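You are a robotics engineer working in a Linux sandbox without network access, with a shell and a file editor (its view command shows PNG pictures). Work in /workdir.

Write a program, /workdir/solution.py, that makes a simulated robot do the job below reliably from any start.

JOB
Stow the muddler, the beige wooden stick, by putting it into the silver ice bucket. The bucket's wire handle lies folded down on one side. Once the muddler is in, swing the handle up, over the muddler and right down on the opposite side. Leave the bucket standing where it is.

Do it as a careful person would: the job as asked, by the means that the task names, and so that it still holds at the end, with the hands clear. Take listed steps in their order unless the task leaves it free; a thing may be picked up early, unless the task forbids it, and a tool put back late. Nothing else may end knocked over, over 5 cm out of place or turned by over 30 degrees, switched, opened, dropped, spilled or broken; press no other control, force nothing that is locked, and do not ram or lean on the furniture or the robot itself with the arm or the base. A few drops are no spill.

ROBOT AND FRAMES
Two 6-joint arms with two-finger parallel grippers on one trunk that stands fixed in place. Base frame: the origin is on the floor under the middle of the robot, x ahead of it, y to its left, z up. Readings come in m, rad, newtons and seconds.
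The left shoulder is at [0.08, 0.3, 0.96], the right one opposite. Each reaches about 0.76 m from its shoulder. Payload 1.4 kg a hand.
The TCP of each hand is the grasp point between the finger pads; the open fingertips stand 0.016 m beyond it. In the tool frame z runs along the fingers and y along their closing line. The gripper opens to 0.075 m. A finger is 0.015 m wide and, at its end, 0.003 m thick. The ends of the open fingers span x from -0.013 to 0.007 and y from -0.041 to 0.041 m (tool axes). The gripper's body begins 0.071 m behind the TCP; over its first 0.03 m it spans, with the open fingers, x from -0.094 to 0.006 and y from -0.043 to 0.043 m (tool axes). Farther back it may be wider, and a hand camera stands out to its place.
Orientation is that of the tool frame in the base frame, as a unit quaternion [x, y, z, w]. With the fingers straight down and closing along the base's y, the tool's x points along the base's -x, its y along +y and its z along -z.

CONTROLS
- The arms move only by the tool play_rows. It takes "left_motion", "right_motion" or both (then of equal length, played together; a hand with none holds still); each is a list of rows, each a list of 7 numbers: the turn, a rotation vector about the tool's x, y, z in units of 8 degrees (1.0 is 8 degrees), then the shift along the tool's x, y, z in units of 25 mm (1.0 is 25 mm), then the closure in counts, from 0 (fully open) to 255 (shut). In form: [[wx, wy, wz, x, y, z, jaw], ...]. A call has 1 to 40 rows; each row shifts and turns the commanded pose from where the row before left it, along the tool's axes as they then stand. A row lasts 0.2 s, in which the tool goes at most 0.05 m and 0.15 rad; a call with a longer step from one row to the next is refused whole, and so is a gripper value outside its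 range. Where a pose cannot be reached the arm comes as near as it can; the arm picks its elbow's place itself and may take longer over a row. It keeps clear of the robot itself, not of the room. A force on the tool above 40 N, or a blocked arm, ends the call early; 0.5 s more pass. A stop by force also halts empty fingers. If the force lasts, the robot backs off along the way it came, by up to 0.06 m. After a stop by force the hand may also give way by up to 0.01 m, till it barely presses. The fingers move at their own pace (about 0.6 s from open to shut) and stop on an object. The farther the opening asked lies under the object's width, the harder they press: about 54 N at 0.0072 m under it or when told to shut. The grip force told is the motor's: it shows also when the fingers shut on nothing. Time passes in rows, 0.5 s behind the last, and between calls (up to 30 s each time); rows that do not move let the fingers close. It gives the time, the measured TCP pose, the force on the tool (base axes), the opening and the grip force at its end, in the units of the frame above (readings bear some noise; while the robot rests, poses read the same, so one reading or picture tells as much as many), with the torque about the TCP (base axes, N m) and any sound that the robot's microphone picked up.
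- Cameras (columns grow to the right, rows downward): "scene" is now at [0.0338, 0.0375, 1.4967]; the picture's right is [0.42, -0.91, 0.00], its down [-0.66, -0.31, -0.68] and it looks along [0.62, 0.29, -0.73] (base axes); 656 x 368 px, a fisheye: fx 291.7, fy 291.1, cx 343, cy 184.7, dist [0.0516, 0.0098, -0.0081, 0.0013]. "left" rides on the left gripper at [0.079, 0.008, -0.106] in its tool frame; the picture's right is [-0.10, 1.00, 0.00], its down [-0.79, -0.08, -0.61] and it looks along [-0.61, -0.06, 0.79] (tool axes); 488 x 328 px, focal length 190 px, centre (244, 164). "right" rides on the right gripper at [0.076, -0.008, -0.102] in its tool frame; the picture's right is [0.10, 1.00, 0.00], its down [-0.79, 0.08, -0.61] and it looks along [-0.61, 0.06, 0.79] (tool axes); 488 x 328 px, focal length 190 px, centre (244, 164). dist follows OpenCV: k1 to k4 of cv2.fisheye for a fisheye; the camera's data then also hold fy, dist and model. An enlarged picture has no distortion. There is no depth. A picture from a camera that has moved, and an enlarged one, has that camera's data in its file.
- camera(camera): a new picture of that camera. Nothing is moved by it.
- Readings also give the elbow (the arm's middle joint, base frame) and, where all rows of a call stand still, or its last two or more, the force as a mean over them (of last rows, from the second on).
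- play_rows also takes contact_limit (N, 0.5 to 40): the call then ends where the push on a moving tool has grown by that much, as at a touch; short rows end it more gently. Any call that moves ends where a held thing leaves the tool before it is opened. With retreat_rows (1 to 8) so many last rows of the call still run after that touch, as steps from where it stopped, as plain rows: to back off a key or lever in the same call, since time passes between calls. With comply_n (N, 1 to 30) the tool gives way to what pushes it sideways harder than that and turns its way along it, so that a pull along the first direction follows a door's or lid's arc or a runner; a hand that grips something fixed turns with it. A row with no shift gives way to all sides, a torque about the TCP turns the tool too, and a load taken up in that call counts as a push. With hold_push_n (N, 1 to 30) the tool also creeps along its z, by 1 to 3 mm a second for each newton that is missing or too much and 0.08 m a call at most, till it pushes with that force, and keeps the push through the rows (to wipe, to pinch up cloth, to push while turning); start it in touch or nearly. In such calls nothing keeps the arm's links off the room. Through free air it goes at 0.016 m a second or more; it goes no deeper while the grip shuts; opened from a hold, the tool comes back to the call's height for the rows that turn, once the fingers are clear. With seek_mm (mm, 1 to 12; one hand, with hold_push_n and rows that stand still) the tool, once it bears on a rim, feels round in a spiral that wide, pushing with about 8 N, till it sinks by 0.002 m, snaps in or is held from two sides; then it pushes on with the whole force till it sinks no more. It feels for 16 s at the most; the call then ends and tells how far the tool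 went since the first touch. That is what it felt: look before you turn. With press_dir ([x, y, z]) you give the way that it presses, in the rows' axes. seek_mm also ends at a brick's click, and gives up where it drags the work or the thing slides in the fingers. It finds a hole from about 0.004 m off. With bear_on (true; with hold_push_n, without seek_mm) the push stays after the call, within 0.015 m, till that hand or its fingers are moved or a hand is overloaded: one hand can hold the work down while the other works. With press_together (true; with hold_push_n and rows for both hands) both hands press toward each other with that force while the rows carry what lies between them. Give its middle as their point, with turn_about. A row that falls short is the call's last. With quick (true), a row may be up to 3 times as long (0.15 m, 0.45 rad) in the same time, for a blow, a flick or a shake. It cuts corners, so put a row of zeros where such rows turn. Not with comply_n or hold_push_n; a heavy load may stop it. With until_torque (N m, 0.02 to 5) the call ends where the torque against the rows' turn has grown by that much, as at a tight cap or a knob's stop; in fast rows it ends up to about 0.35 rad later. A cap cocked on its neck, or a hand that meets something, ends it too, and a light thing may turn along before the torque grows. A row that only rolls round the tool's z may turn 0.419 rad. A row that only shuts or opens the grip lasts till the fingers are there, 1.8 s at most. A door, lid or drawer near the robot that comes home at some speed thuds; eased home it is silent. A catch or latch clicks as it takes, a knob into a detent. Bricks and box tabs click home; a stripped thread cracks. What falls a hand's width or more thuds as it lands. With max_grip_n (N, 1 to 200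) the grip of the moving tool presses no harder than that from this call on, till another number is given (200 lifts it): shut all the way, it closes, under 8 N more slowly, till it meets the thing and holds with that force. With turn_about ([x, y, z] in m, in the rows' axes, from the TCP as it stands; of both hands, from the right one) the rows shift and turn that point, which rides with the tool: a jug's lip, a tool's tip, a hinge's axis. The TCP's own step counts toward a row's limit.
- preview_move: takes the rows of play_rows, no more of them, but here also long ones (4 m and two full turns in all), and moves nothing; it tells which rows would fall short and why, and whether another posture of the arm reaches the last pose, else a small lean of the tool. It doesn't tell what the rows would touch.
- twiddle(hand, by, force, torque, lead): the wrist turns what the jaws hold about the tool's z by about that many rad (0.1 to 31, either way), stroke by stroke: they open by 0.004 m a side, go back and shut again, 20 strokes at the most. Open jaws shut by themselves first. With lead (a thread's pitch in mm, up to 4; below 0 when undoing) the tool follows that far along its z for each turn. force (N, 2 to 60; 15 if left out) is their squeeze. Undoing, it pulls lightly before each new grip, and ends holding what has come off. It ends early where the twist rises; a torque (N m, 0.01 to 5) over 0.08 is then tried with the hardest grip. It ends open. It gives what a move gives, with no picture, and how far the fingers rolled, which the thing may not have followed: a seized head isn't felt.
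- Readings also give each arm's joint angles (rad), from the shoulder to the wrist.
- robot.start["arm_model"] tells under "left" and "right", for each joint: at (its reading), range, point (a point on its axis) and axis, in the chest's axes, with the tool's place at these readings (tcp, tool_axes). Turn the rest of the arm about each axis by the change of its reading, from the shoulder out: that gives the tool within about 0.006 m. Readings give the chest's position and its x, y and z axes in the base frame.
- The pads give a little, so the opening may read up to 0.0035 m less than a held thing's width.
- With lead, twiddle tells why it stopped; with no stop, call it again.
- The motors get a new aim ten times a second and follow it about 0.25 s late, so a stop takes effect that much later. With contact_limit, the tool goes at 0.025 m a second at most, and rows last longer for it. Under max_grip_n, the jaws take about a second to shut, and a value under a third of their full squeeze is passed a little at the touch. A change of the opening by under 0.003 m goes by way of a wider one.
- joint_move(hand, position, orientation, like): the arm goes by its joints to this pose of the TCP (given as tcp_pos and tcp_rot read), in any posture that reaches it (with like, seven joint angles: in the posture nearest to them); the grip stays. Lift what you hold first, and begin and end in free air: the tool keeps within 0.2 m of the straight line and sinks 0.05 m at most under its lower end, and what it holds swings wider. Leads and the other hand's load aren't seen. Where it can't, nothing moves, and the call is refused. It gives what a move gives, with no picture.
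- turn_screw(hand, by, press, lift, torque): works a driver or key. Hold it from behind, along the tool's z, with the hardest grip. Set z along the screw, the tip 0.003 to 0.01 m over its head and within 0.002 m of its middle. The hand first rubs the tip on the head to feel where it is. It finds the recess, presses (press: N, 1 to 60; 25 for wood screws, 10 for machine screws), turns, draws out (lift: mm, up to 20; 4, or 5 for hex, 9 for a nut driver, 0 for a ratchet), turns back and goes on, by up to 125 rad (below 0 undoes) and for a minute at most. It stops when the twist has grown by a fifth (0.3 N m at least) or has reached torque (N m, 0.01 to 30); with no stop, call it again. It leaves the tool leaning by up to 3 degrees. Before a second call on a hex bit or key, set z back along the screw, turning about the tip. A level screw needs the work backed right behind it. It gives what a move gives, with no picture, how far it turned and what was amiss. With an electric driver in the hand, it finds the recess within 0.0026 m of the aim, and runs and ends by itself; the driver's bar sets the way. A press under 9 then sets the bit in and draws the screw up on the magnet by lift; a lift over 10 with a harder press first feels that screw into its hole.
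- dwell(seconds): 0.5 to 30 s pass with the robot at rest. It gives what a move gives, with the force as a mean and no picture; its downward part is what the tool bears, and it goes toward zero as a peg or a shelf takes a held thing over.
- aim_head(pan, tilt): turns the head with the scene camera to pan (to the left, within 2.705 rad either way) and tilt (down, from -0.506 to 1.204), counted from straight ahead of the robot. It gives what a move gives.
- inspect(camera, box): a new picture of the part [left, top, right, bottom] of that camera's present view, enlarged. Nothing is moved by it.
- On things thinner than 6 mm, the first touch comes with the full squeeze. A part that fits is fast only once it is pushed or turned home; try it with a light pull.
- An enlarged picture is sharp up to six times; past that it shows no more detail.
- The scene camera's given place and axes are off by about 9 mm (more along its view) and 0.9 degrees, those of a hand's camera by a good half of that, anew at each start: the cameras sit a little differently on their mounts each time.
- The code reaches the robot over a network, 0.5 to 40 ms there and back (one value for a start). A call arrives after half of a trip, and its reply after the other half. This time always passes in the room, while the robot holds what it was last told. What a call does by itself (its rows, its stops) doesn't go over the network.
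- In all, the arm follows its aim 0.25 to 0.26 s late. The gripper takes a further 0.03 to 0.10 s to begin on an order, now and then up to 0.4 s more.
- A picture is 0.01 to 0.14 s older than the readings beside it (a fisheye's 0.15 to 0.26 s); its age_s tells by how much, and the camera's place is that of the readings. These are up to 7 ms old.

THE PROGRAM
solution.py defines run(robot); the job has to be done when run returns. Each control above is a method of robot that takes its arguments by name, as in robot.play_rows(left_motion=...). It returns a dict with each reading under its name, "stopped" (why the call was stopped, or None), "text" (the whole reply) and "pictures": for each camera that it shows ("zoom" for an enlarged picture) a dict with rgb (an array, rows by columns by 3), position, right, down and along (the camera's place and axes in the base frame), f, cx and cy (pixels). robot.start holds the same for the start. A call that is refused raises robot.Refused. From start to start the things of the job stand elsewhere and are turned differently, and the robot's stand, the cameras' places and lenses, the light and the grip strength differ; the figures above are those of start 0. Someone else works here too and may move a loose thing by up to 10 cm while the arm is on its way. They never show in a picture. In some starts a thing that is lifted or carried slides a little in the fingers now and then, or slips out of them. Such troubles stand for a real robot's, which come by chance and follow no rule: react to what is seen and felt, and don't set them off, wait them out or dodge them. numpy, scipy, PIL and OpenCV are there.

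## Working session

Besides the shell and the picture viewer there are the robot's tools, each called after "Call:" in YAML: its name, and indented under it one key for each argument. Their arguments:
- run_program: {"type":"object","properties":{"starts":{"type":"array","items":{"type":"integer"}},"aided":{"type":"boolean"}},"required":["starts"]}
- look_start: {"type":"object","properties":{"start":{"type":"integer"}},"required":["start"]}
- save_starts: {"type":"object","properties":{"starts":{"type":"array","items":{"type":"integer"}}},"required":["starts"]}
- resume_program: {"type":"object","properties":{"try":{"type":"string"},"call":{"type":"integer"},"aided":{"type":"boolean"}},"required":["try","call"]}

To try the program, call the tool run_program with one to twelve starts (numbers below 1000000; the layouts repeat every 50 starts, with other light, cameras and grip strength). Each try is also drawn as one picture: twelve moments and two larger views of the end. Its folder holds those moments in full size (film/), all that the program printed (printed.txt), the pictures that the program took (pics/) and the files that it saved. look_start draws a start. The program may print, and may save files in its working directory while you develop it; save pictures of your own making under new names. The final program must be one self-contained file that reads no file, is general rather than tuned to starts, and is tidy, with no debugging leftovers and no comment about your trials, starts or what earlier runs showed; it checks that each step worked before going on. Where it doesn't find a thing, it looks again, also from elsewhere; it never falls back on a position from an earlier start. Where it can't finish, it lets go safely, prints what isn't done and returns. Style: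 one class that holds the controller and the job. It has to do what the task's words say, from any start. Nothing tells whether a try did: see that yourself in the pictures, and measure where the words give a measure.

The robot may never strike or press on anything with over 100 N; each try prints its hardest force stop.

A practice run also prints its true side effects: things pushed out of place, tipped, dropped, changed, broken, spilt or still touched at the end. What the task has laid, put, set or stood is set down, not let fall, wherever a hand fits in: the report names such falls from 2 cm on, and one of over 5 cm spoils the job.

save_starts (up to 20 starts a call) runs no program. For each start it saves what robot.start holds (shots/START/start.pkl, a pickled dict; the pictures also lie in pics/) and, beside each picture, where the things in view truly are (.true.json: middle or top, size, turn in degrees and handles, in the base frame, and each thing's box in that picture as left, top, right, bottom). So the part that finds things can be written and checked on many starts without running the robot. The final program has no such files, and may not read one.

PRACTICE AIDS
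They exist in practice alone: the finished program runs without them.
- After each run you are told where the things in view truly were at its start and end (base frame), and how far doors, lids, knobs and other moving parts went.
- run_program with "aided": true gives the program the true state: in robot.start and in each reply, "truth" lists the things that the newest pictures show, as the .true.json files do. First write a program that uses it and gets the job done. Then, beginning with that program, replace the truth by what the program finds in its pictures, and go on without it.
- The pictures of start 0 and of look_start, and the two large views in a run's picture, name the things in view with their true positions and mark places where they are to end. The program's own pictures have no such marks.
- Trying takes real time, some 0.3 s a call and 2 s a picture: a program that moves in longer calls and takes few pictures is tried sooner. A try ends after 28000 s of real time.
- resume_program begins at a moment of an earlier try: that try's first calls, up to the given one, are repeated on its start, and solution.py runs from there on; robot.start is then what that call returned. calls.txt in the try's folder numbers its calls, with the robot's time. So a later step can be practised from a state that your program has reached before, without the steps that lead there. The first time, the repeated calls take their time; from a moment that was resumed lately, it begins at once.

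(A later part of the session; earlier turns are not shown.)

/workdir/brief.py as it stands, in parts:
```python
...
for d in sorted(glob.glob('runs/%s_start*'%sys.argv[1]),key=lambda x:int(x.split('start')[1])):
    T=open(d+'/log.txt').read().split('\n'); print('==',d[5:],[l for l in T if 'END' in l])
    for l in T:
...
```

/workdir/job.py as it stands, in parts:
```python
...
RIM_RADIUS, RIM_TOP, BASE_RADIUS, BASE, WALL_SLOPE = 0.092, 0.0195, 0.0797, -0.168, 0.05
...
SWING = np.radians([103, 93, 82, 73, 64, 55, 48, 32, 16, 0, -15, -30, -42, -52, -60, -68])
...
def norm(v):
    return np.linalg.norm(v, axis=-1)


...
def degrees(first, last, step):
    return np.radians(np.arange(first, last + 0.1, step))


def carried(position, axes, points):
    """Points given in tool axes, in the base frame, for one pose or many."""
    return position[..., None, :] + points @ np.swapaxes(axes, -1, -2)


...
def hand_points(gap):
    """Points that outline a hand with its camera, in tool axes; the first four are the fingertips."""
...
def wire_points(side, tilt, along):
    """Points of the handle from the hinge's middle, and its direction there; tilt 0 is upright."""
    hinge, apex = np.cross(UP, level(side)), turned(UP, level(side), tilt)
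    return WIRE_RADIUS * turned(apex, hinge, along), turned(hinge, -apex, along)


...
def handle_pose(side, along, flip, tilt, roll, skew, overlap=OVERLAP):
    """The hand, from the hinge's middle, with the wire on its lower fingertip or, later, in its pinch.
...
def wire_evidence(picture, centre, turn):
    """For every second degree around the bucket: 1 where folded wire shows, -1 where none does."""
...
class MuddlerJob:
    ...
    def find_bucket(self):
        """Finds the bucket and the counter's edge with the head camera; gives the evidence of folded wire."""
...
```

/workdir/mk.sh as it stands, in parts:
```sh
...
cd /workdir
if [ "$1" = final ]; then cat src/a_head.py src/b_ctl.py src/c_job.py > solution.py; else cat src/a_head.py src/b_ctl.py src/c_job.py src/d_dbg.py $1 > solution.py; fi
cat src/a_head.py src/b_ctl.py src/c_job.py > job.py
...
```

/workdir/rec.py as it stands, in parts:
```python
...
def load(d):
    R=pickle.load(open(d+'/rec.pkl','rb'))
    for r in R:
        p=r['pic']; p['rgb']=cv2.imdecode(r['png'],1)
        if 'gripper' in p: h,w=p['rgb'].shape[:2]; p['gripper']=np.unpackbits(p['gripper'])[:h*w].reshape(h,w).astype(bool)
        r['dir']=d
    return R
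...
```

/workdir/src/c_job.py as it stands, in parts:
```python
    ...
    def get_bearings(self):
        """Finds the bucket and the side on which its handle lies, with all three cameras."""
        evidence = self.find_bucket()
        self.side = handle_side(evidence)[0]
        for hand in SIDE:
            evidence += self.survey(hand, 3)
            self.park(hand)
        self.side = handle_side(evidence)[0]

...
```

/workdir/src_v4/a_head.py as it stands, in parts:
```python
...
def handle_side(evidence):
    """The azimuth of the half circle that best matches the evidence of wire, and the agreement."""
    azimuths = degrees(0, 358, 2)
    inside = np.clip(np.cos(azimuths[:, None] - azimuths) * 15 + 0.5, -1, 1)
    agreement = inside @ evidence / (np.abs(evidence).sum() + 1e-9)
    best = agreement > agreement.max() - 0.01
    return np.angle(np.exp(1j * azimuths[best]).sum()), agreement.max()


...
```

```bash
cd /workdir && ls runs/038_start57/pics | grep png && python3 - <<'E'
from PIL import Image
import glob
fs=[f for f in sorted(glob.glob('runs/038_start57/pics/*zoom*.png'))][-3:]
print(fs)
ims=[Image.open(f).convert('RGB') for f in fs]; ims=[i.resize((int(i.width*560/i.height),560)) for i in ims]
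W=Image.new('RGB',(sum(i.width for i in ims),560)); x=0
for i in ims: W.paste(i,(x,0)); x+=i.width
W.save('o.png')
E
```

```text
122_left.png
123_scene.png
124_zoom.png
126_right.png
127_zoom.png
['runs/038_start57/pics/124_zoom.png', 'runs/038_start57/pics/127_zoom.png']
```

View /workdir/o.png

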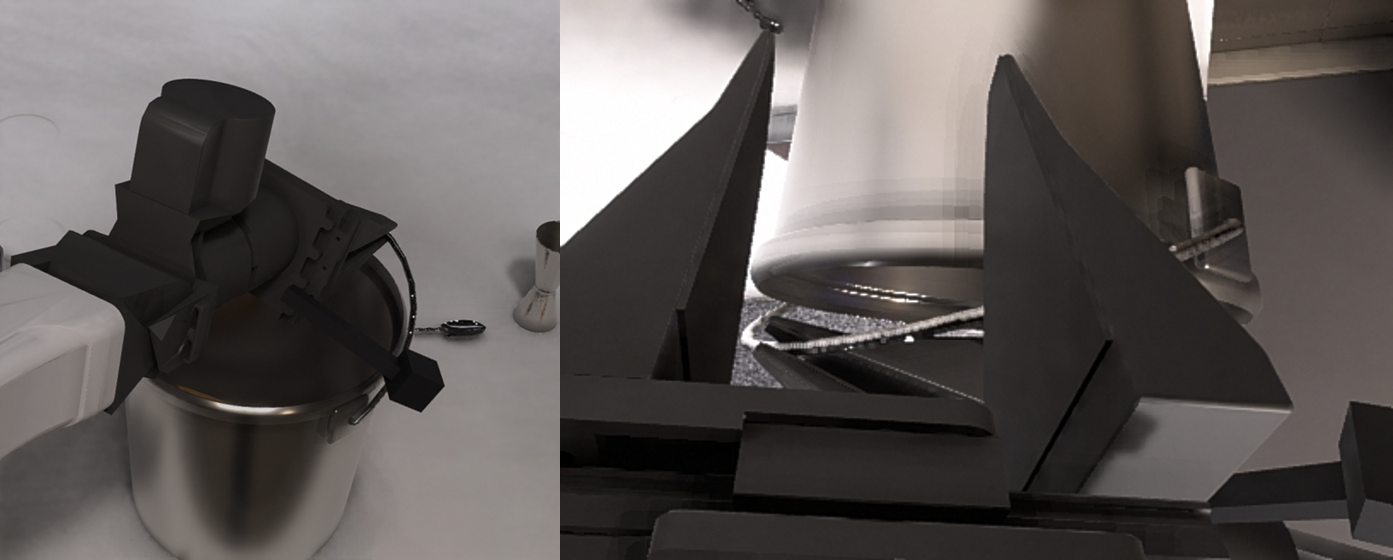

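```bash
cd /workdir && cat > t.py <<'E'
from off import *
import glob,re
Z=[-0.1,-0.07,-0.05,-0.033,-0.012,0.004,0.016]; FL=[-0.094,-0.094,-0.08,-0.055,-0.032,-0.016,-0.005]; TH=[0.04,0.024,0.024,0.018,0.009,0.006,0.003]
rows=[]
for d in sorted(glob.glob('runs/03[0-7]_start*')):
    T=open(d+'/log.txt').read().split('\n')
    c=[l for l in T if 'course' in l]
    tr=[l for l in T if 'TRUE' in l]
    if not c or len(tr)<3: continue
    m=re.match(r'\s*course (\S+) (\w+) (\S+) (\S+) (\S+) \[(.*)\] \[(.*)\]',c[-1])
    al=np.radians(float(m[3])); fl=int(m[4]); ro=np.radians(np.array(m[6].split(),float)); sk=np.radians(np.array(m[7].split(),float))
    v=[[float(x) for x in re.findall(r'-?\d+\.?\d*',l.split('TRUE')[1])] for l in tr[-3:]]
    shift=np.hypot(v[1][0]-v[0][0],v[1][1]-v[0][1])*1000; turn=v[1][3]-v[0][3]
    t=SWING[len(ro)-1]; pos,ax=handle_pose(0.0,al,fl,t,ro[-1],sk[-1])
    w=(wire_points(0.0,t,degrees(-90,90,2))[0]-pos)@ax
    w=w[norm(w)>0.03]
    out=np.max([np.interp(w[:,2],Z,FL)-w[:,0],w[:,0]-0.007,np.abs(w[:,1])-0.002-np.interp(w[:,2],Z,TH),w[:,2]-0.016],0)
    P=carried(pos,ax,hand_points(0.004)); rim=np.hypot(norm(P[:,:2])-0.09,np.maximum(P[:,2]-RIM_TOP,0)).min()
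    err=[l for l in T[:T.index(tr[-2])+2] if 'follow' in l][-1]; ez=re.search(r'err \[(.*?)\]',err)[1].split()[-1]
    rows.append((round(out.min()*1000),d[5:],m[2],round(np.degrees(al)),fl,round(np.degrees(ro[-1])),round(np.degrees(sk[-1])),'rim',round(rim*1000),'shift',round(shift),'turn',turn,'end',v[1][5],'ez',ez))
for r in sorted(rows): print(*r)
E
python3 -W ignore t.py
```

```text
9 032_start29 right -30 1 -60 60 rim 1 shift 0 turn 0.0 end -69.3 ez 2.6
11 030_start29 right -15 1 -120 48 rim 8 shift 16 turn -1.0 end -62.1 ez 6.4
11 031_start29 right -15 1 -120 48 rim 8 shift 0 turn 1.0 end -65.3 ez 9.2
12 032_start31 right -60 1 -10 36 rim 3 shift 1 turn 2.0 end -67.1 ez -0.
14 030_start31 right -45 1 -40 60 rim 3 shift 1 turn 4.0 end -69.1 ez 8.1
14 031_start31 right -45 1 -40 60 rim 3 shift 4 turn 8.0 end -69.6 ez 7.7
14 033_start26 left 0 -1 -140 -36 rim 10 shift 6 turn -6.0 end -60.3 ez 14.3
15 030_start2 left 15 -1 -140 -12 rim 10 shift 7 turn 2.0 end -67.7 ez 2.
15 032_start24 left 15 -1 -140 -12 rim 10 shift 2 turn 1.0 end -67.8 ez 3.1
15 033_start30 left 15 -1 -140 -12 rim 10 shift 0 turn 0.0 end -66.0 ez 3.7
15 034_start74 left 15 -1 -140 -12 rim 10 shift 1 turn -1.0 end -65.6 ez 4.
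15 037_start52 left 15 -1 -140 -12 rim 10 shift 8 turn 5.0 end -67.4 ez 2.9
15 037_start56 left -15 1 -140 12 rim 10 shift 1 turn 1.0 end -67.8 ez 0.7
16 030_start15 left 15 -1 -130 -36 rim 9 shift 1 turn -3.0 end -66.1 ez 8.3
16 031_start15 left 15 -1 -130 -36 rim 9 shift 8 turn -5.0 end -66.6 ez 3.2
16 033_start27 left -15 1 -130 36 rim 9 shift 2 turn 2.0 end -64.9 ez 5.3
17 031_start13 left 0 1 -140 12 rim 11 shift 0 turn 0.0 end -66.9 ez 2.4
17 031_start16 left 0 1 -140 12 rim 11 shift 0 turn 0.0 end -72.6 ez -2.5
17 031_start17 left 0 1 -140 12 rim 11 shift 1 turn 0.0 end -72.9 ez -5.5
17 031_start18 left 0 1 -140 12 rim 11 shift 1 turn 0.0 end -72.5 ez -1.7
17 031_start19 left 0 -1 -140 -12 rim 11 shift 0 turn 0.0 end -71.9 ez -6.4
17 032_start13 left 0 1 -140 12 rim 11 shift 1 turn -1.0 end -67.1 ez 2.1
17 032_start20 left 0 1 -140 12 rim 11 shift 1 turn 1.0 end -71.8 ez -3.9
17 032_start22 right 0 -1 -140 -12 rim 11 shift 0 turn 0.0 end -70.1 ez -0.2
17 032_start23 left 0 1 -140 12 rim 11 shift 1 turn 1.0 end -70.7 ez -1.4
17 033_start22 right 0 -1 -140 -12 rim 11 shift 2 turn 0.0 end -69.4 ez -0.8
17 033_start28 left 0 1 -140 12 rim 11 shift 0 turn 1.0 end -66.7 ez 3.
17 033_start32 left 0 -1 -140 -12 rim 11 shift 2 turn 0.0 end -70.3 ez -1.6
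17 033_start33 left 0 -1 -140 -12 rim 11 shift 2 turn 2.0 end -65.9 ez 1.7
17 033_start34 left 0 1 -140 12 rim 11 shift 1 turn 0.0 end -65.7 ez 5.4
17 034_start35 left 0 1 -140 12 rim 11 shift 1 turn -1.0 end -68.5 ez 2.5
17 034_start36 left 0 1 -140 12 rim 11 shift 0 turn 0.0 end -73.2 ez -5.4
17 034_start37 left 0 1 -140 12 rim 11 shift 0 turn 0.0 end -70.8 ez -0.7
17 034_start38 left 0 1 -140 12 rim 11 shift 1 turn 0.0 end -70.5 ez -1.4
17 034_start39 left 0 1 -140 12 rim 11 shift 1 turn -1.0 end -68.4 ez 2.8
17 034_start78 left 0 1 -140 12 rim 11 shift 3 turn -2.0 end -67.5 ez 3.3
17 037_start51 left 0 1 -140 12 rim 11 shift 1 turn -1.0 end -70.3 ez -0.9
17 037_start54 left 0 1 -140 12 rim 11 shift 0 turn 0.0 end -70.9 ez -2.8
17 037_start55 left 0 1 -140 12 rim 11 shift 1 turn -2.0 end -69.3 ez -1.3
17 037_start58 left 0 1 -140 12 rim 11 shift 0 turn 0.0 end -71.3 ez -3.5
19 030_start21 left -15 1 -130 24 rim 9 shift 5 turn -5.0 end -65.7 ez 3.3
19 034_start50 left -15 1 -140 24 rim 9 shift 0 turn 0.0 end -66.6 ez 1.1
19 037_start53 right -15 1 -140 24 rim 9 shift 2 turn -1.0 end -67.2 ez 3.9
19 037_start57 left 0 -1 -140 -24 rim 12 shift 15 turn 11.0 end -54.9 ez 21.6
22 030_start25 left -30 1 -50 24 rim 3 shift 6 turn 3.0 end -66.1 ez 4.4
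```

```bash
cd /workdir && cat > t.py <<'E'
import glob,re,numpy as np
rows=[]
for d in sorted(glob.glob('runs/03[0-7]_start*')):
    T=open(d+'/log.txt').read().split('\n')
    i=[k for k,l in enumerate(T) if '> swing' in l]
    tr=[l for l in T if 'TRUE' in l]
    if not i or len(tr)<3: continue
    l=[l for l in T[i[-1]:] if 'sight_bucket' in l][-1]
    m=re.search(r"B \[\s*(\S+)\s+(\S+?)\s*\] true \(\[(\S+), (\S+), \S+\], (\S+), .*side (\S+) bias \(array\(\[(.*?)\]",l)
    v=[[float(x) for x in re.findall(r'-?\d+\.?\d*',l.split('TRUE')[1])] for l in tr[-4:]]
    e=(float(m[6])-float(m[5])+180)%360-180
    rows.append((float(m[5])%360,d[5:],'side err %d'%e,'B err',round(1000*(float(m[1])-float(m[3]))),round(1000*(float(m[2])-float(m[4]))),'lift',round(1000*np.hypot(v[1][0]-v[0][0],v[1][1]-v[0][1])),'carry',round(1000*np.hypot(v[2][0]-v[1][0],v[2][1]-v[1][1])),'turn',v[2][3]-v[0][3]))
for r in sorted(rows): print(*r)
E
python3 -W ignore t.py
```

```text
78.0 030_start2 side err 2 B err 9 5 lift 1 carry 7 turn 3.0
78.0 037_start52 side err 6 B err 12 0 lift 2 carry 8 turn 5.0
85.0 030_start15 side err 0 B err 16 9 lift 0 carry 1 turn -4.0
85.0 031_start15 side err -2 B err 5 -1 lift 3 carry 8 turn -5.0
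103.0 032_start24 side err 0 B err -6 -6 lift 2 carry 2 turn 1.0
103.0 034_start74 side err -2 B err -6 -4 lift 0 carry 1 turn -1.0
114.0 037_start57 side err 4 B err -6 -7 lift 2 carry 15 turn 12.0
126.0 033_start26 side err -4 B err 24 7 lift 4 carry 6 turn -6.0
126.0 033_start30 side err 1 B err -9 0 lift 1 carry 0 turn 1.0
149.0 033_start33 side err 2 B err -6 5 lift 2 carry 2 turn 2.0
152.0 031_start19 side err -1 B err -2 -5 lift 0 carry 0 turn 0.0
154.0 033_start32 side err 0 B err -13 2 lift 1 carry 2 turn 0.0
160.0 032_start13 side err 0 B err -14 14 lift 2 carry 1 turn -1.0
161.0 031_start13 side err 0 B err -14 14 lift 1 carry 0 turn -1.0
162.0 032_start23 side err 2 B err -3 5 lift 0 carry 1 turn 0.0
174.0 034_start37 side err 2 B err -4 13 lift 1 carry 0 turn 0.0
176.0 031_start18 side err 2 B err 2 5 lift 2 carry 1 turn 0.0
180.0 034_start39 side err 0 B err 8 -7 lift 3 carry 1 turn -1.0
180.0 037_start54 side err 2 B err 9 2 lift 1 carry 0 turn 0.0
181.0 034_start38 side err 0 B err -8 -1 lift 1 carry 1 turn 0.0
182.0 033_start28 side err 1 B err -3 0 lift 2 carry 0 turn 0.0
182.0 034_start36 side err 1 B err -1 6 lift 3 carry 0 turn 0.0
182.0 034_start78 side err -2 B err -5 1 lift 1 carry 3 turn -2.0
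183.0 037_start51 side err 1 B err -11 19 lift 0 carry 1 turn -1.0
183.0 037_start55 side err -1 B err -4 10 lift 5 carry 1 turn -2.0
184.0 032_start22 side err 0 B err -3 2 lift 3 carry 0 turn 0.0
185.0 032_start20 side err 3 B err -5 19 lift 3 carry 1 turn 1.0
185.0 033_start22 side err -1 B err -3 0 lift 1 carry 2 turn 0.0
190.0 037_start58 side err 1 B err -3 9 lift 1 carry 0 turn 0.0
191.0 031_start17 side err 0 B err 8 1 lift 2 carry 1 turn 0.0
192.0 033_start34 side err 0 B err 0 -5 lift 4 carry 1 turn 0.0
198.0 031_start16 side err 0 B err -2 6 lift 2 carry 0 turn 0.0
198.0 034_start35 side err -3 B err 6 -11 lift 5 carry 1 turn -2.0
210.0 033_start27 side err 1 B err 8 -1 lift 5 carry 2 turn 2.0
220.0 034_start50 side err 0 B err 19 -10 lift 2 carry 0 turn 0.0
229.0 037_start56 side err 0 B err -6 -4 lift 0 carry 1 turn 1.0
239.0 037_start53 side err -1 B err 7 5 lift 0 carry 2 turn -2.0
256.0 030_start21 side err -2 B err 3 7 lift 1 carry 5 turn -4.0
256.0 030_start25 side err 2 B err -5 10 lift 5 carry 6 turn 3.0
272.0 030_start29 side err -3 B err 0 -7 lift 11 carry 16 turn -3.0
281.0 031_start29 side err -3 B err 0 -7 lift 13 carry 0 turn 0.0
281.0 032_start29 side err -2 B err 1 -5 lift 4 carry 0 turn -1.0
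332.0 030_start31 side err 3 B err 1 8 lift 11 carry 1 turn 3.0
332.0 031_start31 side err 3 B err 0 9 lift 10 carry 4 turn 4.0
332.0 032_start31 side err 2 B err 2 13 lift 2 carry 1 turn 0.0
```

```bash
cd /workdir && cat > t.py <<'E'
from rec import *
import re
data=[]
for d in sorted(glob.glob('runs/03[0-7]_start*')):
    try: R=load(d); T=open(d+'/log.txt').read(); first=int(re.findall(r'> stow \(\) call (\d+)',T)[0])
    except Exception: continue
    best={}
    for r in R:
        if r['kind']=='bucket' and r['n']<first and r['out'][-1]>0.55 and (r['n'] not in best or r['out'][-1]>best[r['n']]['out'][-1]+0.1): best[r['n']]=r
    ev=[wire_evidence(r['pic'],r['args'][0]+r['out'][0][:3],r['out'][0][3:]) for r in best.values()]
    side=(list(best.values())[0]['truth']['ice bucket']['yaw']-90)%360
    data.append((d[5:],side,np.array(ev)))
pickle.dump(data,open('side.pkl','wb'))
A=np.arange(0,360,2.)
rel=np.arange(70,116,2)
for name,sel in (('scene',slice(0,1)),('hands',slice(1,None))):
    for sg in (1,-1):
        s=np.array([np.interp((side+sg*rel)%360,A,ev[sel].sum(0),period=360) for _,side,ev in data]); w=np.array([np.interp((side+sg*rel)%360,A,np.abs(ev[sel]).sum(0),period=360) for _,side,ev in data])
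        print(name,sg,(s.sum(0)/w.sum(0)).round(1))
print(rel)
E
python3 -W ignore t.py
```

```text
scene 1 [ 1.   1.   1.   1.   1.   1.   1.   1.   1.   1.   1.   0.6  0.1 -0.  -0.  -0.1 -0.2 -0.2 -0.3 -0.5 -1.  -0.8 -0.7]
scene -1 [ 1.   1.   1.   1.   1.   1.   1.   1.   1.   1.   1.   0.5  0.1 -0.2 -0.4 -0.1 -0.2 -0.8 -1.  -1.  -1.  -1.  -1. ]
hands 1 [ 0.9  0.9  0.9  0.9  0.9  1.   0.9  0.9  0.8  0.8  0.7  0.4 -0.3 -0.7 -0.8 -0.8 -0.7 -0.8 -0.9 -0.8 -0.9 -0.9 -0.9]
hands -1 [ 0.9  1.   0.9  0.9  0.9  0.9  0.9  0.9  0.9  0.9  0.7  0.2 -0.4 -0.5 -0.6 -0.7 -0.8 -0.9 -1.  -1.  -1.  -0.9 -0.9]
[ 70  72  74  76  78  80  82  84  86  88  90  92  94  96  98 100 102 104 106 108 110 112 114]
```

```bash
cd /workdir && cat > t.py <<'E'
from job import *
import pickle
np.set_printoptions(precision=1,suppress=True,linewidth=220)
data=pickle.load(open('side.pkl','rb')); A=degrees(0,358,2)
def est(ev,k,off,tol):
    inside=np.clip(np.cos(A[:,None]-A)*k+off,-1,1); ag=inside@ev/(np.abs(ev).sum()+1e-9); b=ag>ag.max()-tol
    return np.degrees(np.angle(np.exp(1j*A[b]).sum()))
for k,off,tol,sc in [(15,.5,.01,1),(15,.5,.01,0),(15,.8,.01,1),(15,.8,.003,1),(15,.8,.003,0),(15,1.0,.01,1),(8,.4,.003,1),(30,1.6,.01,1)]:
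    e=np.array([(est(ev[1:].sum(0)+sc*ev[0],k,off,tol)-s+180)%360-180 for _,s,ev in data]); S=np.array([s for _,s,_ in data])
    print(k,off,tol,sc,'rms %.2f max %.1f'%(np.sqrt((e**2).mean()),np.abs(e).max()),'left',e[S<130].round(0),'right',e[S>250].round(0))
for n,s,ev in data:
    if n in('037_start52','037_start57','033_start26'):
        for sg in (1,-1):
            print(n,sg); print(np.array([np.interp((s+sg*np.arange(74,112,2))%360,np.degrees(A),e,period=360) for e in ev]))
E
python3 -W ignore t.py | cut -c1-200 | head -58
```

```text
15 0.5 0.01 1 rms 1.95 max 6.0 left [ 0.  2. -2.  0. -1. -1.  1. -2.  6.  4.] right [-2.  2. -3.  3. -3.  3. -2.  2.]
15 0.5 0.01 0 rms 2.42 max 8.0 left [ 1.  5. -2.  0. -2. -1.  1. -2.  8.  5.] right [-2.  2. -4.  4. -5.  4. -3.  3.]
15 0.8 0.01 1 rms 1.79 max 5.0 left [ 0.  2. -2. -1. -3. -1.  0. -3.  5.  3.] right [-1.  2. -2.  3. -2.  3. -1.  3.]
15 0.8 0.003 1 rms 1.84 max 5.0 left [-2.  0. -2. -2. -2. -2.  0. -3.  5.  3.] right [-1.  3. -2.  3. -2.  3.  0.  3.]
15 0.8 0.003 0 rms 2.42 max 7.0 left [ 0.  5. -2. -2. -4. -2.  0. -4.  7.  3.] right [ 0.  3. -4.  5. -3.  4. -2.  3.]
15 1.0 0.01 1 rms 2.03 max 5.0 left [-2.  0. -4. -2. -3. -3. -1. -4.  5.  2.] right [ 0.  4. -2.  4. -1.  3.  0.  3.]
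8 0.4 0.003 1 rms 2.07 max 5.0 left [ 0.  2. -2.  0. -4. -2.  1. -3.  5.  4.] right [-1.  3. -2.  4. -2.  3. -2.  2.]
30 1.6 0.01 1 rms 1.85 max 6.0 left [-1.  1. -3. -1. -2. -2. -1. -3.  6.  2.] right [-1.  3. -2.  4. -2.  3. -1.  2.]
033_start26 1
[[ 1.   1.   1.   1.   1.   1.   1.   1.   1.   0.1 -0.7 -0.7 -0.8 -1.  -1.  -0.9 -0.9 -0.8 -0.8]
 [ 0.9  1.   1.   1.   1.   1.   0.6  0.  -0.2 -0.1  0.   0.   0.   0.   0.   0.   0.   0.   0. ]
 [ 1.   1.   1.   0.6  0.3  0.7  1.   1.   1.   0.6 -0.2 -0.7 -0.8 -0.8 -0.8 -0.8 -0.7 -0.5 -0.5]
 [ 1.   1.   1.   0.9  0.9  0.6 -0.1 -0.4 -0.1 -0.2 -0.8 -0.9 -0.9 -0.9 -0.9 -0.9 -1.  -1.  -1. ]
 [-0.1  0.6  0.8  0.8  1.   1.   0.9  0.8  0.5 -0.3 -0.9 -0.9 -0.9 -0.9 -0.8 -0.9 -0.9 -0.9 -0.9]
 [ 0.7  0.6  0.5  0.6  0.2 -0.5 -0.8 -0.8 -0.5 -0.5 -0.9 -0.9 -0.9 -0.9 -1.  -1.  -1.  -1.  -1. ]
 [ 0.3  0.3  0.3  0.3  0.2  0.1  0.1  0.4  0.6  0.2 -0.3 -0.6 -0.7 -0.8 -0.8 -0.8 -0.8 -0.8 -0.8]]
033_start26 -1
[[0.  0.  0.  0.  0.  0.  0.  0.  0.  0.  0.  0.  0.  0.  0.  0.  0.  0.  0. ]
 [1.  1.  1.  1.  0.5 0.  0.  0.  0.  0.  0.  0.  0.  0.  0.  0.  0.  0.  0. ]
 [0.  0.  0.  0.  0.  0.  0.  0.  0.  0.  0.  0.  0.  0.  0.  0.  0.  0.  0. ]
 [0.  0.  0.  0.  0.  0.  0.  0.  0.  0.  0.  0.  0.  0.  0.  0.  0.  0.  0. ]
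 [0.  0.  0.  0.  0.  0.  0.  0.  0.  0.  0.  0.  0.  0.  0.  0.  0.  0.  0. ]
 [0.  0.  0.  0.  0.  0.  0.  0.  0.  0.  0.  0.  0.  0.  0.  0.  0.  0.  0. ]
 [0.  0.  0.  0.  0.  0.  0.  0.  0.  0.  0.  0.  0.  0.  0.  0.  0.  0.  0. ]]
037_start52 1
[[ 1.   1.   1.   1.   1.   1.   1.   1.   0.3 -0.5 -0.6 -0.8 -0.3 -0.8 -0.9 -0.8 -0.8 -0.9 -0.9]
 [ 0.   0.   0.   0.   0.   0.   0.   0.   0.   1.   1.   0.6  0.3 -0.6 -0.9 -1.  -1.  -1.  -1. ]
 [ 1.   1.   1.   1.   1.   1.   1.   1.   1.  -0.5 -0.1  0.3  0.5  0.7  1.  -0.4 -0.5 -0.7 -0.8]
 [ 1.   1.   1.   1.   1.   1.   1.   1.   1.   1.   1.   1.   0.3 -0.9 -1.  -1.  -1.  -1.  -1. ]
 [ 0.2  0.6  0.6  1.   1.   1.   1.   1.   1.   0.   0.   0.   0.   0.   0.   0.   0.   0.   0. ]
 [ 0.   0.   0.4  1.   1.   1.  -0.   1.  -0.2  0.1 -0.1 -0.  -0.1  0.   0.2  0.4  0.8  0.4 -0.9]
 [ 0.   0.   0.   0.   0.   0.   0.   0.   0.   0.   0.6  0.6  0.6 -0.1 -0.9 -0.9 -0.9 -0.9 -0.9]]
037_start52 -1
[[0. 0. 0. 0. 0. 0. 0. 0. 0. 0. 0. 0. 0. 0. 0. 0. 0. 0. 0.]
 [0. 0. 0. 0. 0. 0. 0. 0. 0. 0. 0. 0. 0. 0. 0. 0. 0. 0. 0.]
 [0. 0. 0. 0. 0. 0. 0. 0. 0. 0. 0. 0. 0. 0. 0. 0. 0. 0. 0.]
 [0. 0. 0. 0. 0. 0. 0. 0. 0. 0. 0. 0. 0. 0. 0. 0. 0. 0. 0.]
 [0. 0. 0. 0. 0. 0. 0. 0. 0. 0. 0. 0. 0. 0. 0. 0. 0. 0. 0.]
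 [0. 0. 0. 0. 0. 0. 0. 0. 0. 0. 0. 0. 0. 0. 0. 0. 0. 0. 0.]
 [0. 0. 0. 0. 0. 0. 0. 0. 0. 0. 0. 0. 0. 0. 0. 0. 0. 0. 0.]]
037_start57 1
[[ 1.   1.   1.   1.   1.   1.   1.   1.   1.   1.  -0.6 -0.1 -0.6 -1.  -0.9 -0.9 -0.9 -0.9 -0.9]
 [ 1.   1.   1.   1.   1.   1.   0.7  0.4  1.   1.   1.   0.6 -0.1  0.2  0.4 -0.   1.   1.   0.1]
 [ 1.   1.   1.   0.2  0.7  1.   1.   0.8  0.8 -0.8 -0.9 -0.8 -0.8 -0.9 -0.9 -0.9 -0.9  0.   0. ]
 [ 1.   1.   1.   1.   1.   1.   1.   1.   1.   1.   1.   0.3 -0.2  0.6  0.   0.1  0.2  0.3  0. ]
 [ 0.5  0.4  0.7  0.1 -0.1  1.   0.2 -0.  -0.5  0.6 -0.7 -0.9 -0.8 -0.6 -0.7 -0.8 -0.9 -0.9 -0.9]
 [ 0.   0.   0.   0.   0.   0.   0.   0.   1.   1.   0.2  0.7  1.   1.   1.   1.   0.   0.   0. ]
 [ 1.   1.   1.   0.7  0.8  1.   1.   0.9  1.   0.7 -0.3 -0.7 -0.7 -0.8 -0.5 -0.  -0.7 -0.7 -0.6]]
037_start57 -1
[[0. 0. 0. 0. 0. 0. 0. 0. 0. 0. 0. 0. 0. 0. 0. 0. 0. 0. 0.]
 [0. 0. 0. 0. 0. 0. 0. 0. 0. 0. 0. 0. 0. 0. 0. 0. 0. 0. 0.]
 [0. 0. 0. 0. 0. 0. 0. 0. 0. 0. 0. 0. 0. 0. 0. 0. 0. 0. 0.]
 [0. 0. 0. 0. 0. 0. 0. 0. 0. 0. 0. 0. 0. 0. 0. 0. 0. 0. 0.]
 [0. 0. 0. 0. 0. 0. 0. 0. 0. 0. 0. 0. 0. 0. 0. 0. 0. 0. 0.]
 [0. 0. 0. 0. 0. 0. 0. 0. 0. 0. 0. 0. 0. 0. 0. 0. 0. 0. 0.]
 [0. 0. 0. 0. 0. 0. 0. 0. 0. 0. 0. 0. 0. 0. 0. 0. 0. 0. 0.]]
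```

```bash
cd /workdir && python3 - <<'E'
s=open('t.py').read()
s=s.replace("[(15,.5,.01,1),(15,.5,.01,0),(15,.8,.01,1),(15,.8,.003,1),(15,.8,.003,0),(15,1.0,.01,1),(8,.4,.003,1),(30,1.6,.01,1)]","[(15,o,t,sc) for sc in (2,3,5,10) for o in (.5,.7) for t in (.01,.004)]")
s=s[:s.index("for n,s,ev in data:")]
open('t.py','w').write(s)
E
python3 -W ignore t.py | cut -c1-200
```

```text
15 0.5 0.01 2 rms 1.86 max 5.0 left [ 0.  1. -2.  0. -1. -1.  0. -2.  5.  4.] right [-3.  2. -3.  2. -2.  2. -1.  2.]
15 0.5 0.004 2 rms 1.66 max 5.0 left [ 0.  0. -1.  0.  0.  0.  1. -2.  5.  3.] right [-2.  1. -2.  3. -2.  2. -2.  1.]
15 0.7 0.01 2 rms 1.64 max 4.0 left [-1.  1. -2. -1. -1. -1.  0. -3.  4.  3.] right [-1.  2. -2.  3. -2.  2. -1.  2.]
15 0.7 0.004 2 rms 1.62 max 4.0 left [-1.  0. -2.  0. -2. -2.  0. -2.  4.  3.] right [-1.  3. -2.  3. -1.  3.  0.  2.]
15 0.5 0.01 3 rms 1.78 max 4.0 left [ 0.  0. -2.  0. -1. -1.  0. -1.  4.  3.] right [-3.  2. -2.  2. -2.  2. -1.  1.]
15 0.5 0.004 3 rms 1.63 max 4.0 left [ 0.  0. -1.  0.  0.  0.  1. -2.  4.  3.] right [-3.  1. -2.  1. -2.  1. -2.  1.]
15 0.7 0.01 3 rms 1.58 max 3.0 left [-1. -1. -2. -1. -1. -1.  0. -3.  3.  3.] right [-1.  2. -1.  2. -1.  2. -1.  2.]
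15 0.7 0.004 3 rms 1.57 max 3.0 left [-1. -1. -2.  0. -2. -1.  0. -2.  3.  3.] right [-1.  2. -2.  3. -1.  2.  0.  1.]
15 0.5 0.01 5 rms 1.79 max 5.0 left [-1.  0. -2.  1. -1.  0.  0. -1.  2.  3.] right [-3.  1. -1.  2. -1.  1. -1.  1.]
15 0.5 0.004 5 rms 1.71 max 4.0 left [-1. -1. -1.  0.  0.  0.  1. -2.  2.  3.] right [-3.  1. -2.  1. -2.  1. -2.  1.]
15 0.7 0.01 5 rms 1.73 max 4.0 left [-2. -1. -2. -1. -1. -1.  0. -3.  2.  2.] right [-1.  2. -1.  2. -1.  2. -1.  2.]
15 0.7 0.004 5 rms 1.56 max 3.0 left [-2. -1. -2.  0. -1.  0. -1. -2.  2.  3.] right [-1.  1.  0.  3.  0.  1.  0.  1.]
15 0.5 0.01 10 rms 2.05 max 5.0 left [-1.  0. -2.  1.  0.  1.  0. -1.  1.  3.] right [-3.  0. -1.  1. -1.  0. -1.  0.]
15 0.5 0.004 10 rms 1.91 max 5.0 left [-1. -1. -1.  0.  0.  0.  0. -2.  1.  3.] right [-3.  1. -2.  1. -1.  1.  0.  1.]
15 0.7 0.01 10 rms 2.12 max 5.0 left [-2. -2. -2. -1. -1. -1.  0. -3.  0.  2.] right [-2.  2. -1.  2. -1.  2.  0.  2.]
15 0.7 0.004 10 rms 2.01 max 5.0 left [-2. -1. -2.  0.  0.  0. -1. -2. -1.  3.] right [-2.  1.  0.  1.  0.  1.  0.  1.]
```

```bash
cd /workdir && python3 - <<'E'
def sub(p,pairs):
    s=open(p).read()
    for a,b in pairs:
        assert s.count(a)==1,(p,a)
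        s=s.replace(a,b)
    open(p,'w').write(s)
sub('src/a_head.py',[("* 15 + 0.5, -1, 1)","* 15 + 0.7, -1, 1)"),("agreement.max() - 0.01","agreement.max() - 0.004")])
sub('src/c_job.py',[('''with all three cameras."""
        evidence = self.find_bucket()
''','''with all cameras; the head's counts most."""
        evidence = 4 * self.find_bucket()
''')])
E
./mk.sh; grep -B9 -A9 "left the tool" runs/037_start56/log.txt | grep -v "plan_entry" | cut -c1-190; grep -B3 -A7 "left the tool" runs/037_start54/log.txt | grep -v "plan_entry" | cut -c1-190
```

```text
   - best_slant #51 0.2618  2.4s
   > hand_over (right, 0.2618) call 51 t 135.2
     - plan_handover #51 ([ 0.0036  0.748   1.8482 -1.0031  0.947  -1.101 ], 1, -1.0814)  3.6s
     !! 52 play_rows stopped in row 25 (right hand): the held thing left the tool; the commanded pose is now the measured one []
   EXC stow RuntimeError('a move of the right arm failed: the muddler slipped out of the fingers') 637
 > draw_back () call 52 t 148.6
   . follow left #53 [0.44 0.43 1.  ] err [-0.1  0.3  1.3] F [3.4, 1.6, 0.9] gap 0.0751
   - grip #55 None ('right', (0.0123,), 0.012, 0.0, 'F', [1.9, 0.6, 1.2]) 0.0s
   . follow right #56 [ 0.44 -0.43  1.  ] err [-0.6  1.7 -3. ] F [4.7, -1.8, 2.1] gap 0.012
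 < draw_back #57   0.0s
 > stow () call 57 t 158.0
   - find_muddler #60 ([ 0.6569 -0.1013  0.833 ], [ 0.9239 -0.3827  0.    ]) ('true', ([0.642, -0.095, 0.833], 159.0, 54), [0.58, 1.0]) 0.5s
   - plan_pick #60 (3.8477, (1, -0.0600, -0.7854, -0.3491))  0.0s
--
   - best_slant #72 0.2618  2.1s
   > hand_over (right, 0.2618) call 72 t 184.5
     - plan_handover #72 ([ 0.3037  0.7274  0.9755  0.4783  0.9313 -1.1662], 1, -1.9141)  6.7s
     !! 73 play_rows stopped in row 19 (right hand): the held thing left the tool; the commanded pose is now the measured one []
   EXC stow RuntimeError('a move of the right arm failed: the muddler slipped out of the fingers') 637
 > draw_back () call 73 t 199.4
   . follow left #74 [0.44 0.43 1.  ] err [-0.9 -0.6 -0.4] F [-3.1, -1.0, -1.9] gap 0.0751
   - grip #76 None ('right', (0.0123,), 0.0121, 0.0, 'F', [3.1, 2.3, 0.3]) 0.0s
   . follow right #77 [ 0.44 -0.43  1.  ] err [-3.   0.8 -1.7] F [5.9, -1.2, 2.1] gap 0.0121
 < draw_back #78   0.0s
 > stow () call 78 t 208.6
   - find_muddler #81 ([ 0.618  -0.0605  0.833 ], [ 0.9967 -0.0816  0.    ]) ('true', ([0.601, -0.055, 0.833], 176.0, 54), [0.57, 1.0]) 0.7s
   - plan_pick #81 (1.9609, (1, -0.0400, -0.8727, -0.1745))  0.0s
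     . follow right #45 [ 0.532 -0.332  0.827] err [1.6 0.4 9.4] F [0.9, 0.7, 5.6] gap 0.0481
     - grip #46 None ('right', (0, 5), 0.0175, 6.8, 'F', [-2.9, -0.7, 6.8]) 0.0s
     - grip #47 None ('right', (0,), 0.017, 58.7, 'F', [-3.8, 0.3, 5.1]) 0.0s
     !! 48 play_rows stopped in row 13 (right hand): the held thing left the tool; the commanded pose is now the measured one []
   EXC stow RuntimeError('a move of the right arm failed: the muddler slipped out of the fingers') 637
 > draw_back () call 48 t 127.6
   . follow left #49 [0.44 0.43 1.  ] err [-1.8 -0.6 -1.1] F [0.6, 0.8, 2.0] gap 0.075
   - grip #51 None ('right', (0.0121,), 0.0122, 0.0, 'F', [0.1, 0.3, -0.3]) 0.0s
   . follow right #52 [ 0.44 -0.43  1.  ] err [-1.7  0.2 -0.2] F [0.4, 0.7, -1.6] gap 0.0122
 < draw_back #53   0.0s
 > stow () call 53 t 136.3
```

```bash
cd /workdir && grep "grip #.*(0\|check_hold\|plan_pick #.* ([0-9]\|sight_stick\|!!\|find_muddler" runs/037_start56/log.txt | grep -v "0.048,\|0.012" | cut -c1-200 | head -30; for f in $(grep -l "left the tool" runs/0[23]*/log.txt); do echo $f $(grep -B3 "left the tool" $f | grep -o "plan_handover\|grip #[0-9]* None ('[a-z]*', (0,), [0-9.]*, [0-9.]*\|row [0-9]*\|follow left"); done
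```

```text
   - find_muddler #28 ([ 0.575  -0.2264  0.833 ], [ 0.5406 -0.8413  0.    ]) ('true', ([0.561, -0.221, 0.834], 124.0, 0), [0.63, 0.99]) 0.8s
   - plan_pick #28 (3.4552, (1, -0.0800, -0.7854, 0.2618))  0.0s
   - plan_pick #28 (0.3073, (1, -0.0200, -1.1345, 0.0873))  0.5s
     - plan_pick #28 (0.3073, (1, -0.0200, -1.1345, 0.0873))  0.2s
   - find_muddler #36 ([ 0.6307 -0.1816  0.833 ], [ 0.2987 -0.9544  0.    ]) ('true', ([0.615, -0.177, 0.833], 108.0, 90), [0.66, 0.98]) 0.6s
   - plan_pick #36 (4.8418, (1, -0.0800, -0.8727, 0.5236))  0.0s
   - plan_pick #36 (1.5225, (1, -0.0200, 1.5708, 0.3491))  0.2s
     - plan_pick #36 (1.5616, (1, 0.0000, -1.3090, 0.3491))  0.1s
     - plan_pick #39 (0.9787, (1, -0.0200, -1.1345, 0.2618))  0.1s
     - grip #48 None ('right', (0, 5), 0.018, 6.3, 'F', [-5.5, -2.3, 2.5]) 0.0s
     - grip #49 None ('right', (0,), 0.0173, 53.1, 'F', [-6.6, -2.4, 2.8]) 0.0s
     - sight_stick #51 ([ 0.5974 -0.1877  0.871 ], [ 0.3189 -0.9478 -0.0053]) ('true', ([0.604, -0.18, 0.872], 108.0, 70), [1.0]) 0.4s
     - check_hold #51 None ([-0.0118 -0.0005  0.0141], [-0.8997 -0.0077  0.4365]) 0.4s
     !! 52 play_rows stopped in row 25 (right hand): the held thing left the tool; the commanded pose is now the measured one []
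   - find_muddler #60 ([ 0.6569 -0.1013  0.833 ], [ 0.9239 -0.3827  0.    ]) ('true', ([0.642, -0.095, 0.833], 159.0, 54), [0.58, 1.0]) 0.5s
   - plan_pick #60 (3.8477, (1, -0.0600, -0.7854, -0.3491))  0.0s
   - plan_pick #60 (1.2632, (1, -0.0200, -0.7854, 0.0873))  0.0s
     - plan_pick #60 (1.2129, (1, -0.0400, -0.7854, 0.0873))  0.0s
     - grip #69 None ('right', (0, 5), 0.0189, 6.1, 'F', [-1.6, -1.1, 2.8]) 0.0s
     - grip #70 None ('right', (0,), 0.018, 52.7, 'F', [-3.2, -1.5, 1.1]) 0.0s
     - sight_stick #72 ([ 0.6293 -0.11    0.8712], [ 0.9251 -0.378  -0.036 ]) ('true', ([0.635, -0.097, 0.873], 159.0, 56), [1.0]) 0.2s
     - check_hold #72 None ([-0.0236 -0.001   0.0318], [-0.689  -0.0078  0.7247]) 0.2s
     !! 73 play_rows stopped in row 19 (right hand): the held thing left the tool; the commanded pose is now the measured one []
   - find_muddler #81 ([ 0.618  -0.0605  0.833 ], [ 0.9967 -0.0816  0.    ]) ('true', ([0.601, -0.055, 0.833], 176.0, 54), [0.57, 1.0]) 0.7s
   - plan_pick #81 (1.9609, (1, -0.0400, -0.8727, -0.1745))  0.0s
   - plan_pick #81 (0.8384, (1, -0.0200, -0.8727, 0.1745))  0.0s
     - plan_pick #81 (1.0155, (1, -0.0400, -0.7854, 0.0873))  0.0s
     - grip #90 None ('right', (0, 5), 0.0188, 5.2, 'F', [-1.1, -0.7, 3.0]) 0.0s
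     - grip #91 None ('right', (0,), 0.0178, 44.3, 'F', [0.0, -0.6, 3.6]) 0.0s
     - sight_stick #93 ([ 0.5903 -0.0699  0.8721], [ 0.9966 -0.0723 -0.0384]) ('true', ([0.595, -0.058, 0.874], 176.0, 55), [1.0]) 0.2s
runs/020_start11/log.txt grip #38 None ('right', (0,), 0.018, 57.0 row 3 row 3
runs/024_start14/log.txt grip #35 None ('right', (0,), 0.0179, 51.6 row 18 grip #55 None ('right', (0,), 0.0165, 56.4 row 15
runs/028_start17/log.txt follow left row 5 row 5 follow left row 9 row 9 row 9
runs/028_start39/log.txt follow left row 6 row 6 row 6
runs/029_start13/log.txt row 19 row 19
runs/029_start17/log.txt follow left row 5 row 5 follow left row 7 row 7 follow left row 40 row 40 row 40
runs/030_start21/log.txt grip #38 None ('right', (0,), 0.0168, 57.4 row 16
runs/030_start29/log.txt row 19 row 19 follow left row 9 row 9
runs/031_start17/log.txt plan_handover row 25
runs/032_start22/log.txt plan_handover row 17 grip #96 None ('right', (0,), 0.0182, 49.7 row 12
runs/037_start54/log.txt grip #47 None ('right', (0,), 0.017, 58.7 row 13
runs/037_start56/log.txt plan_handover row 25 plan_handover row 19
```

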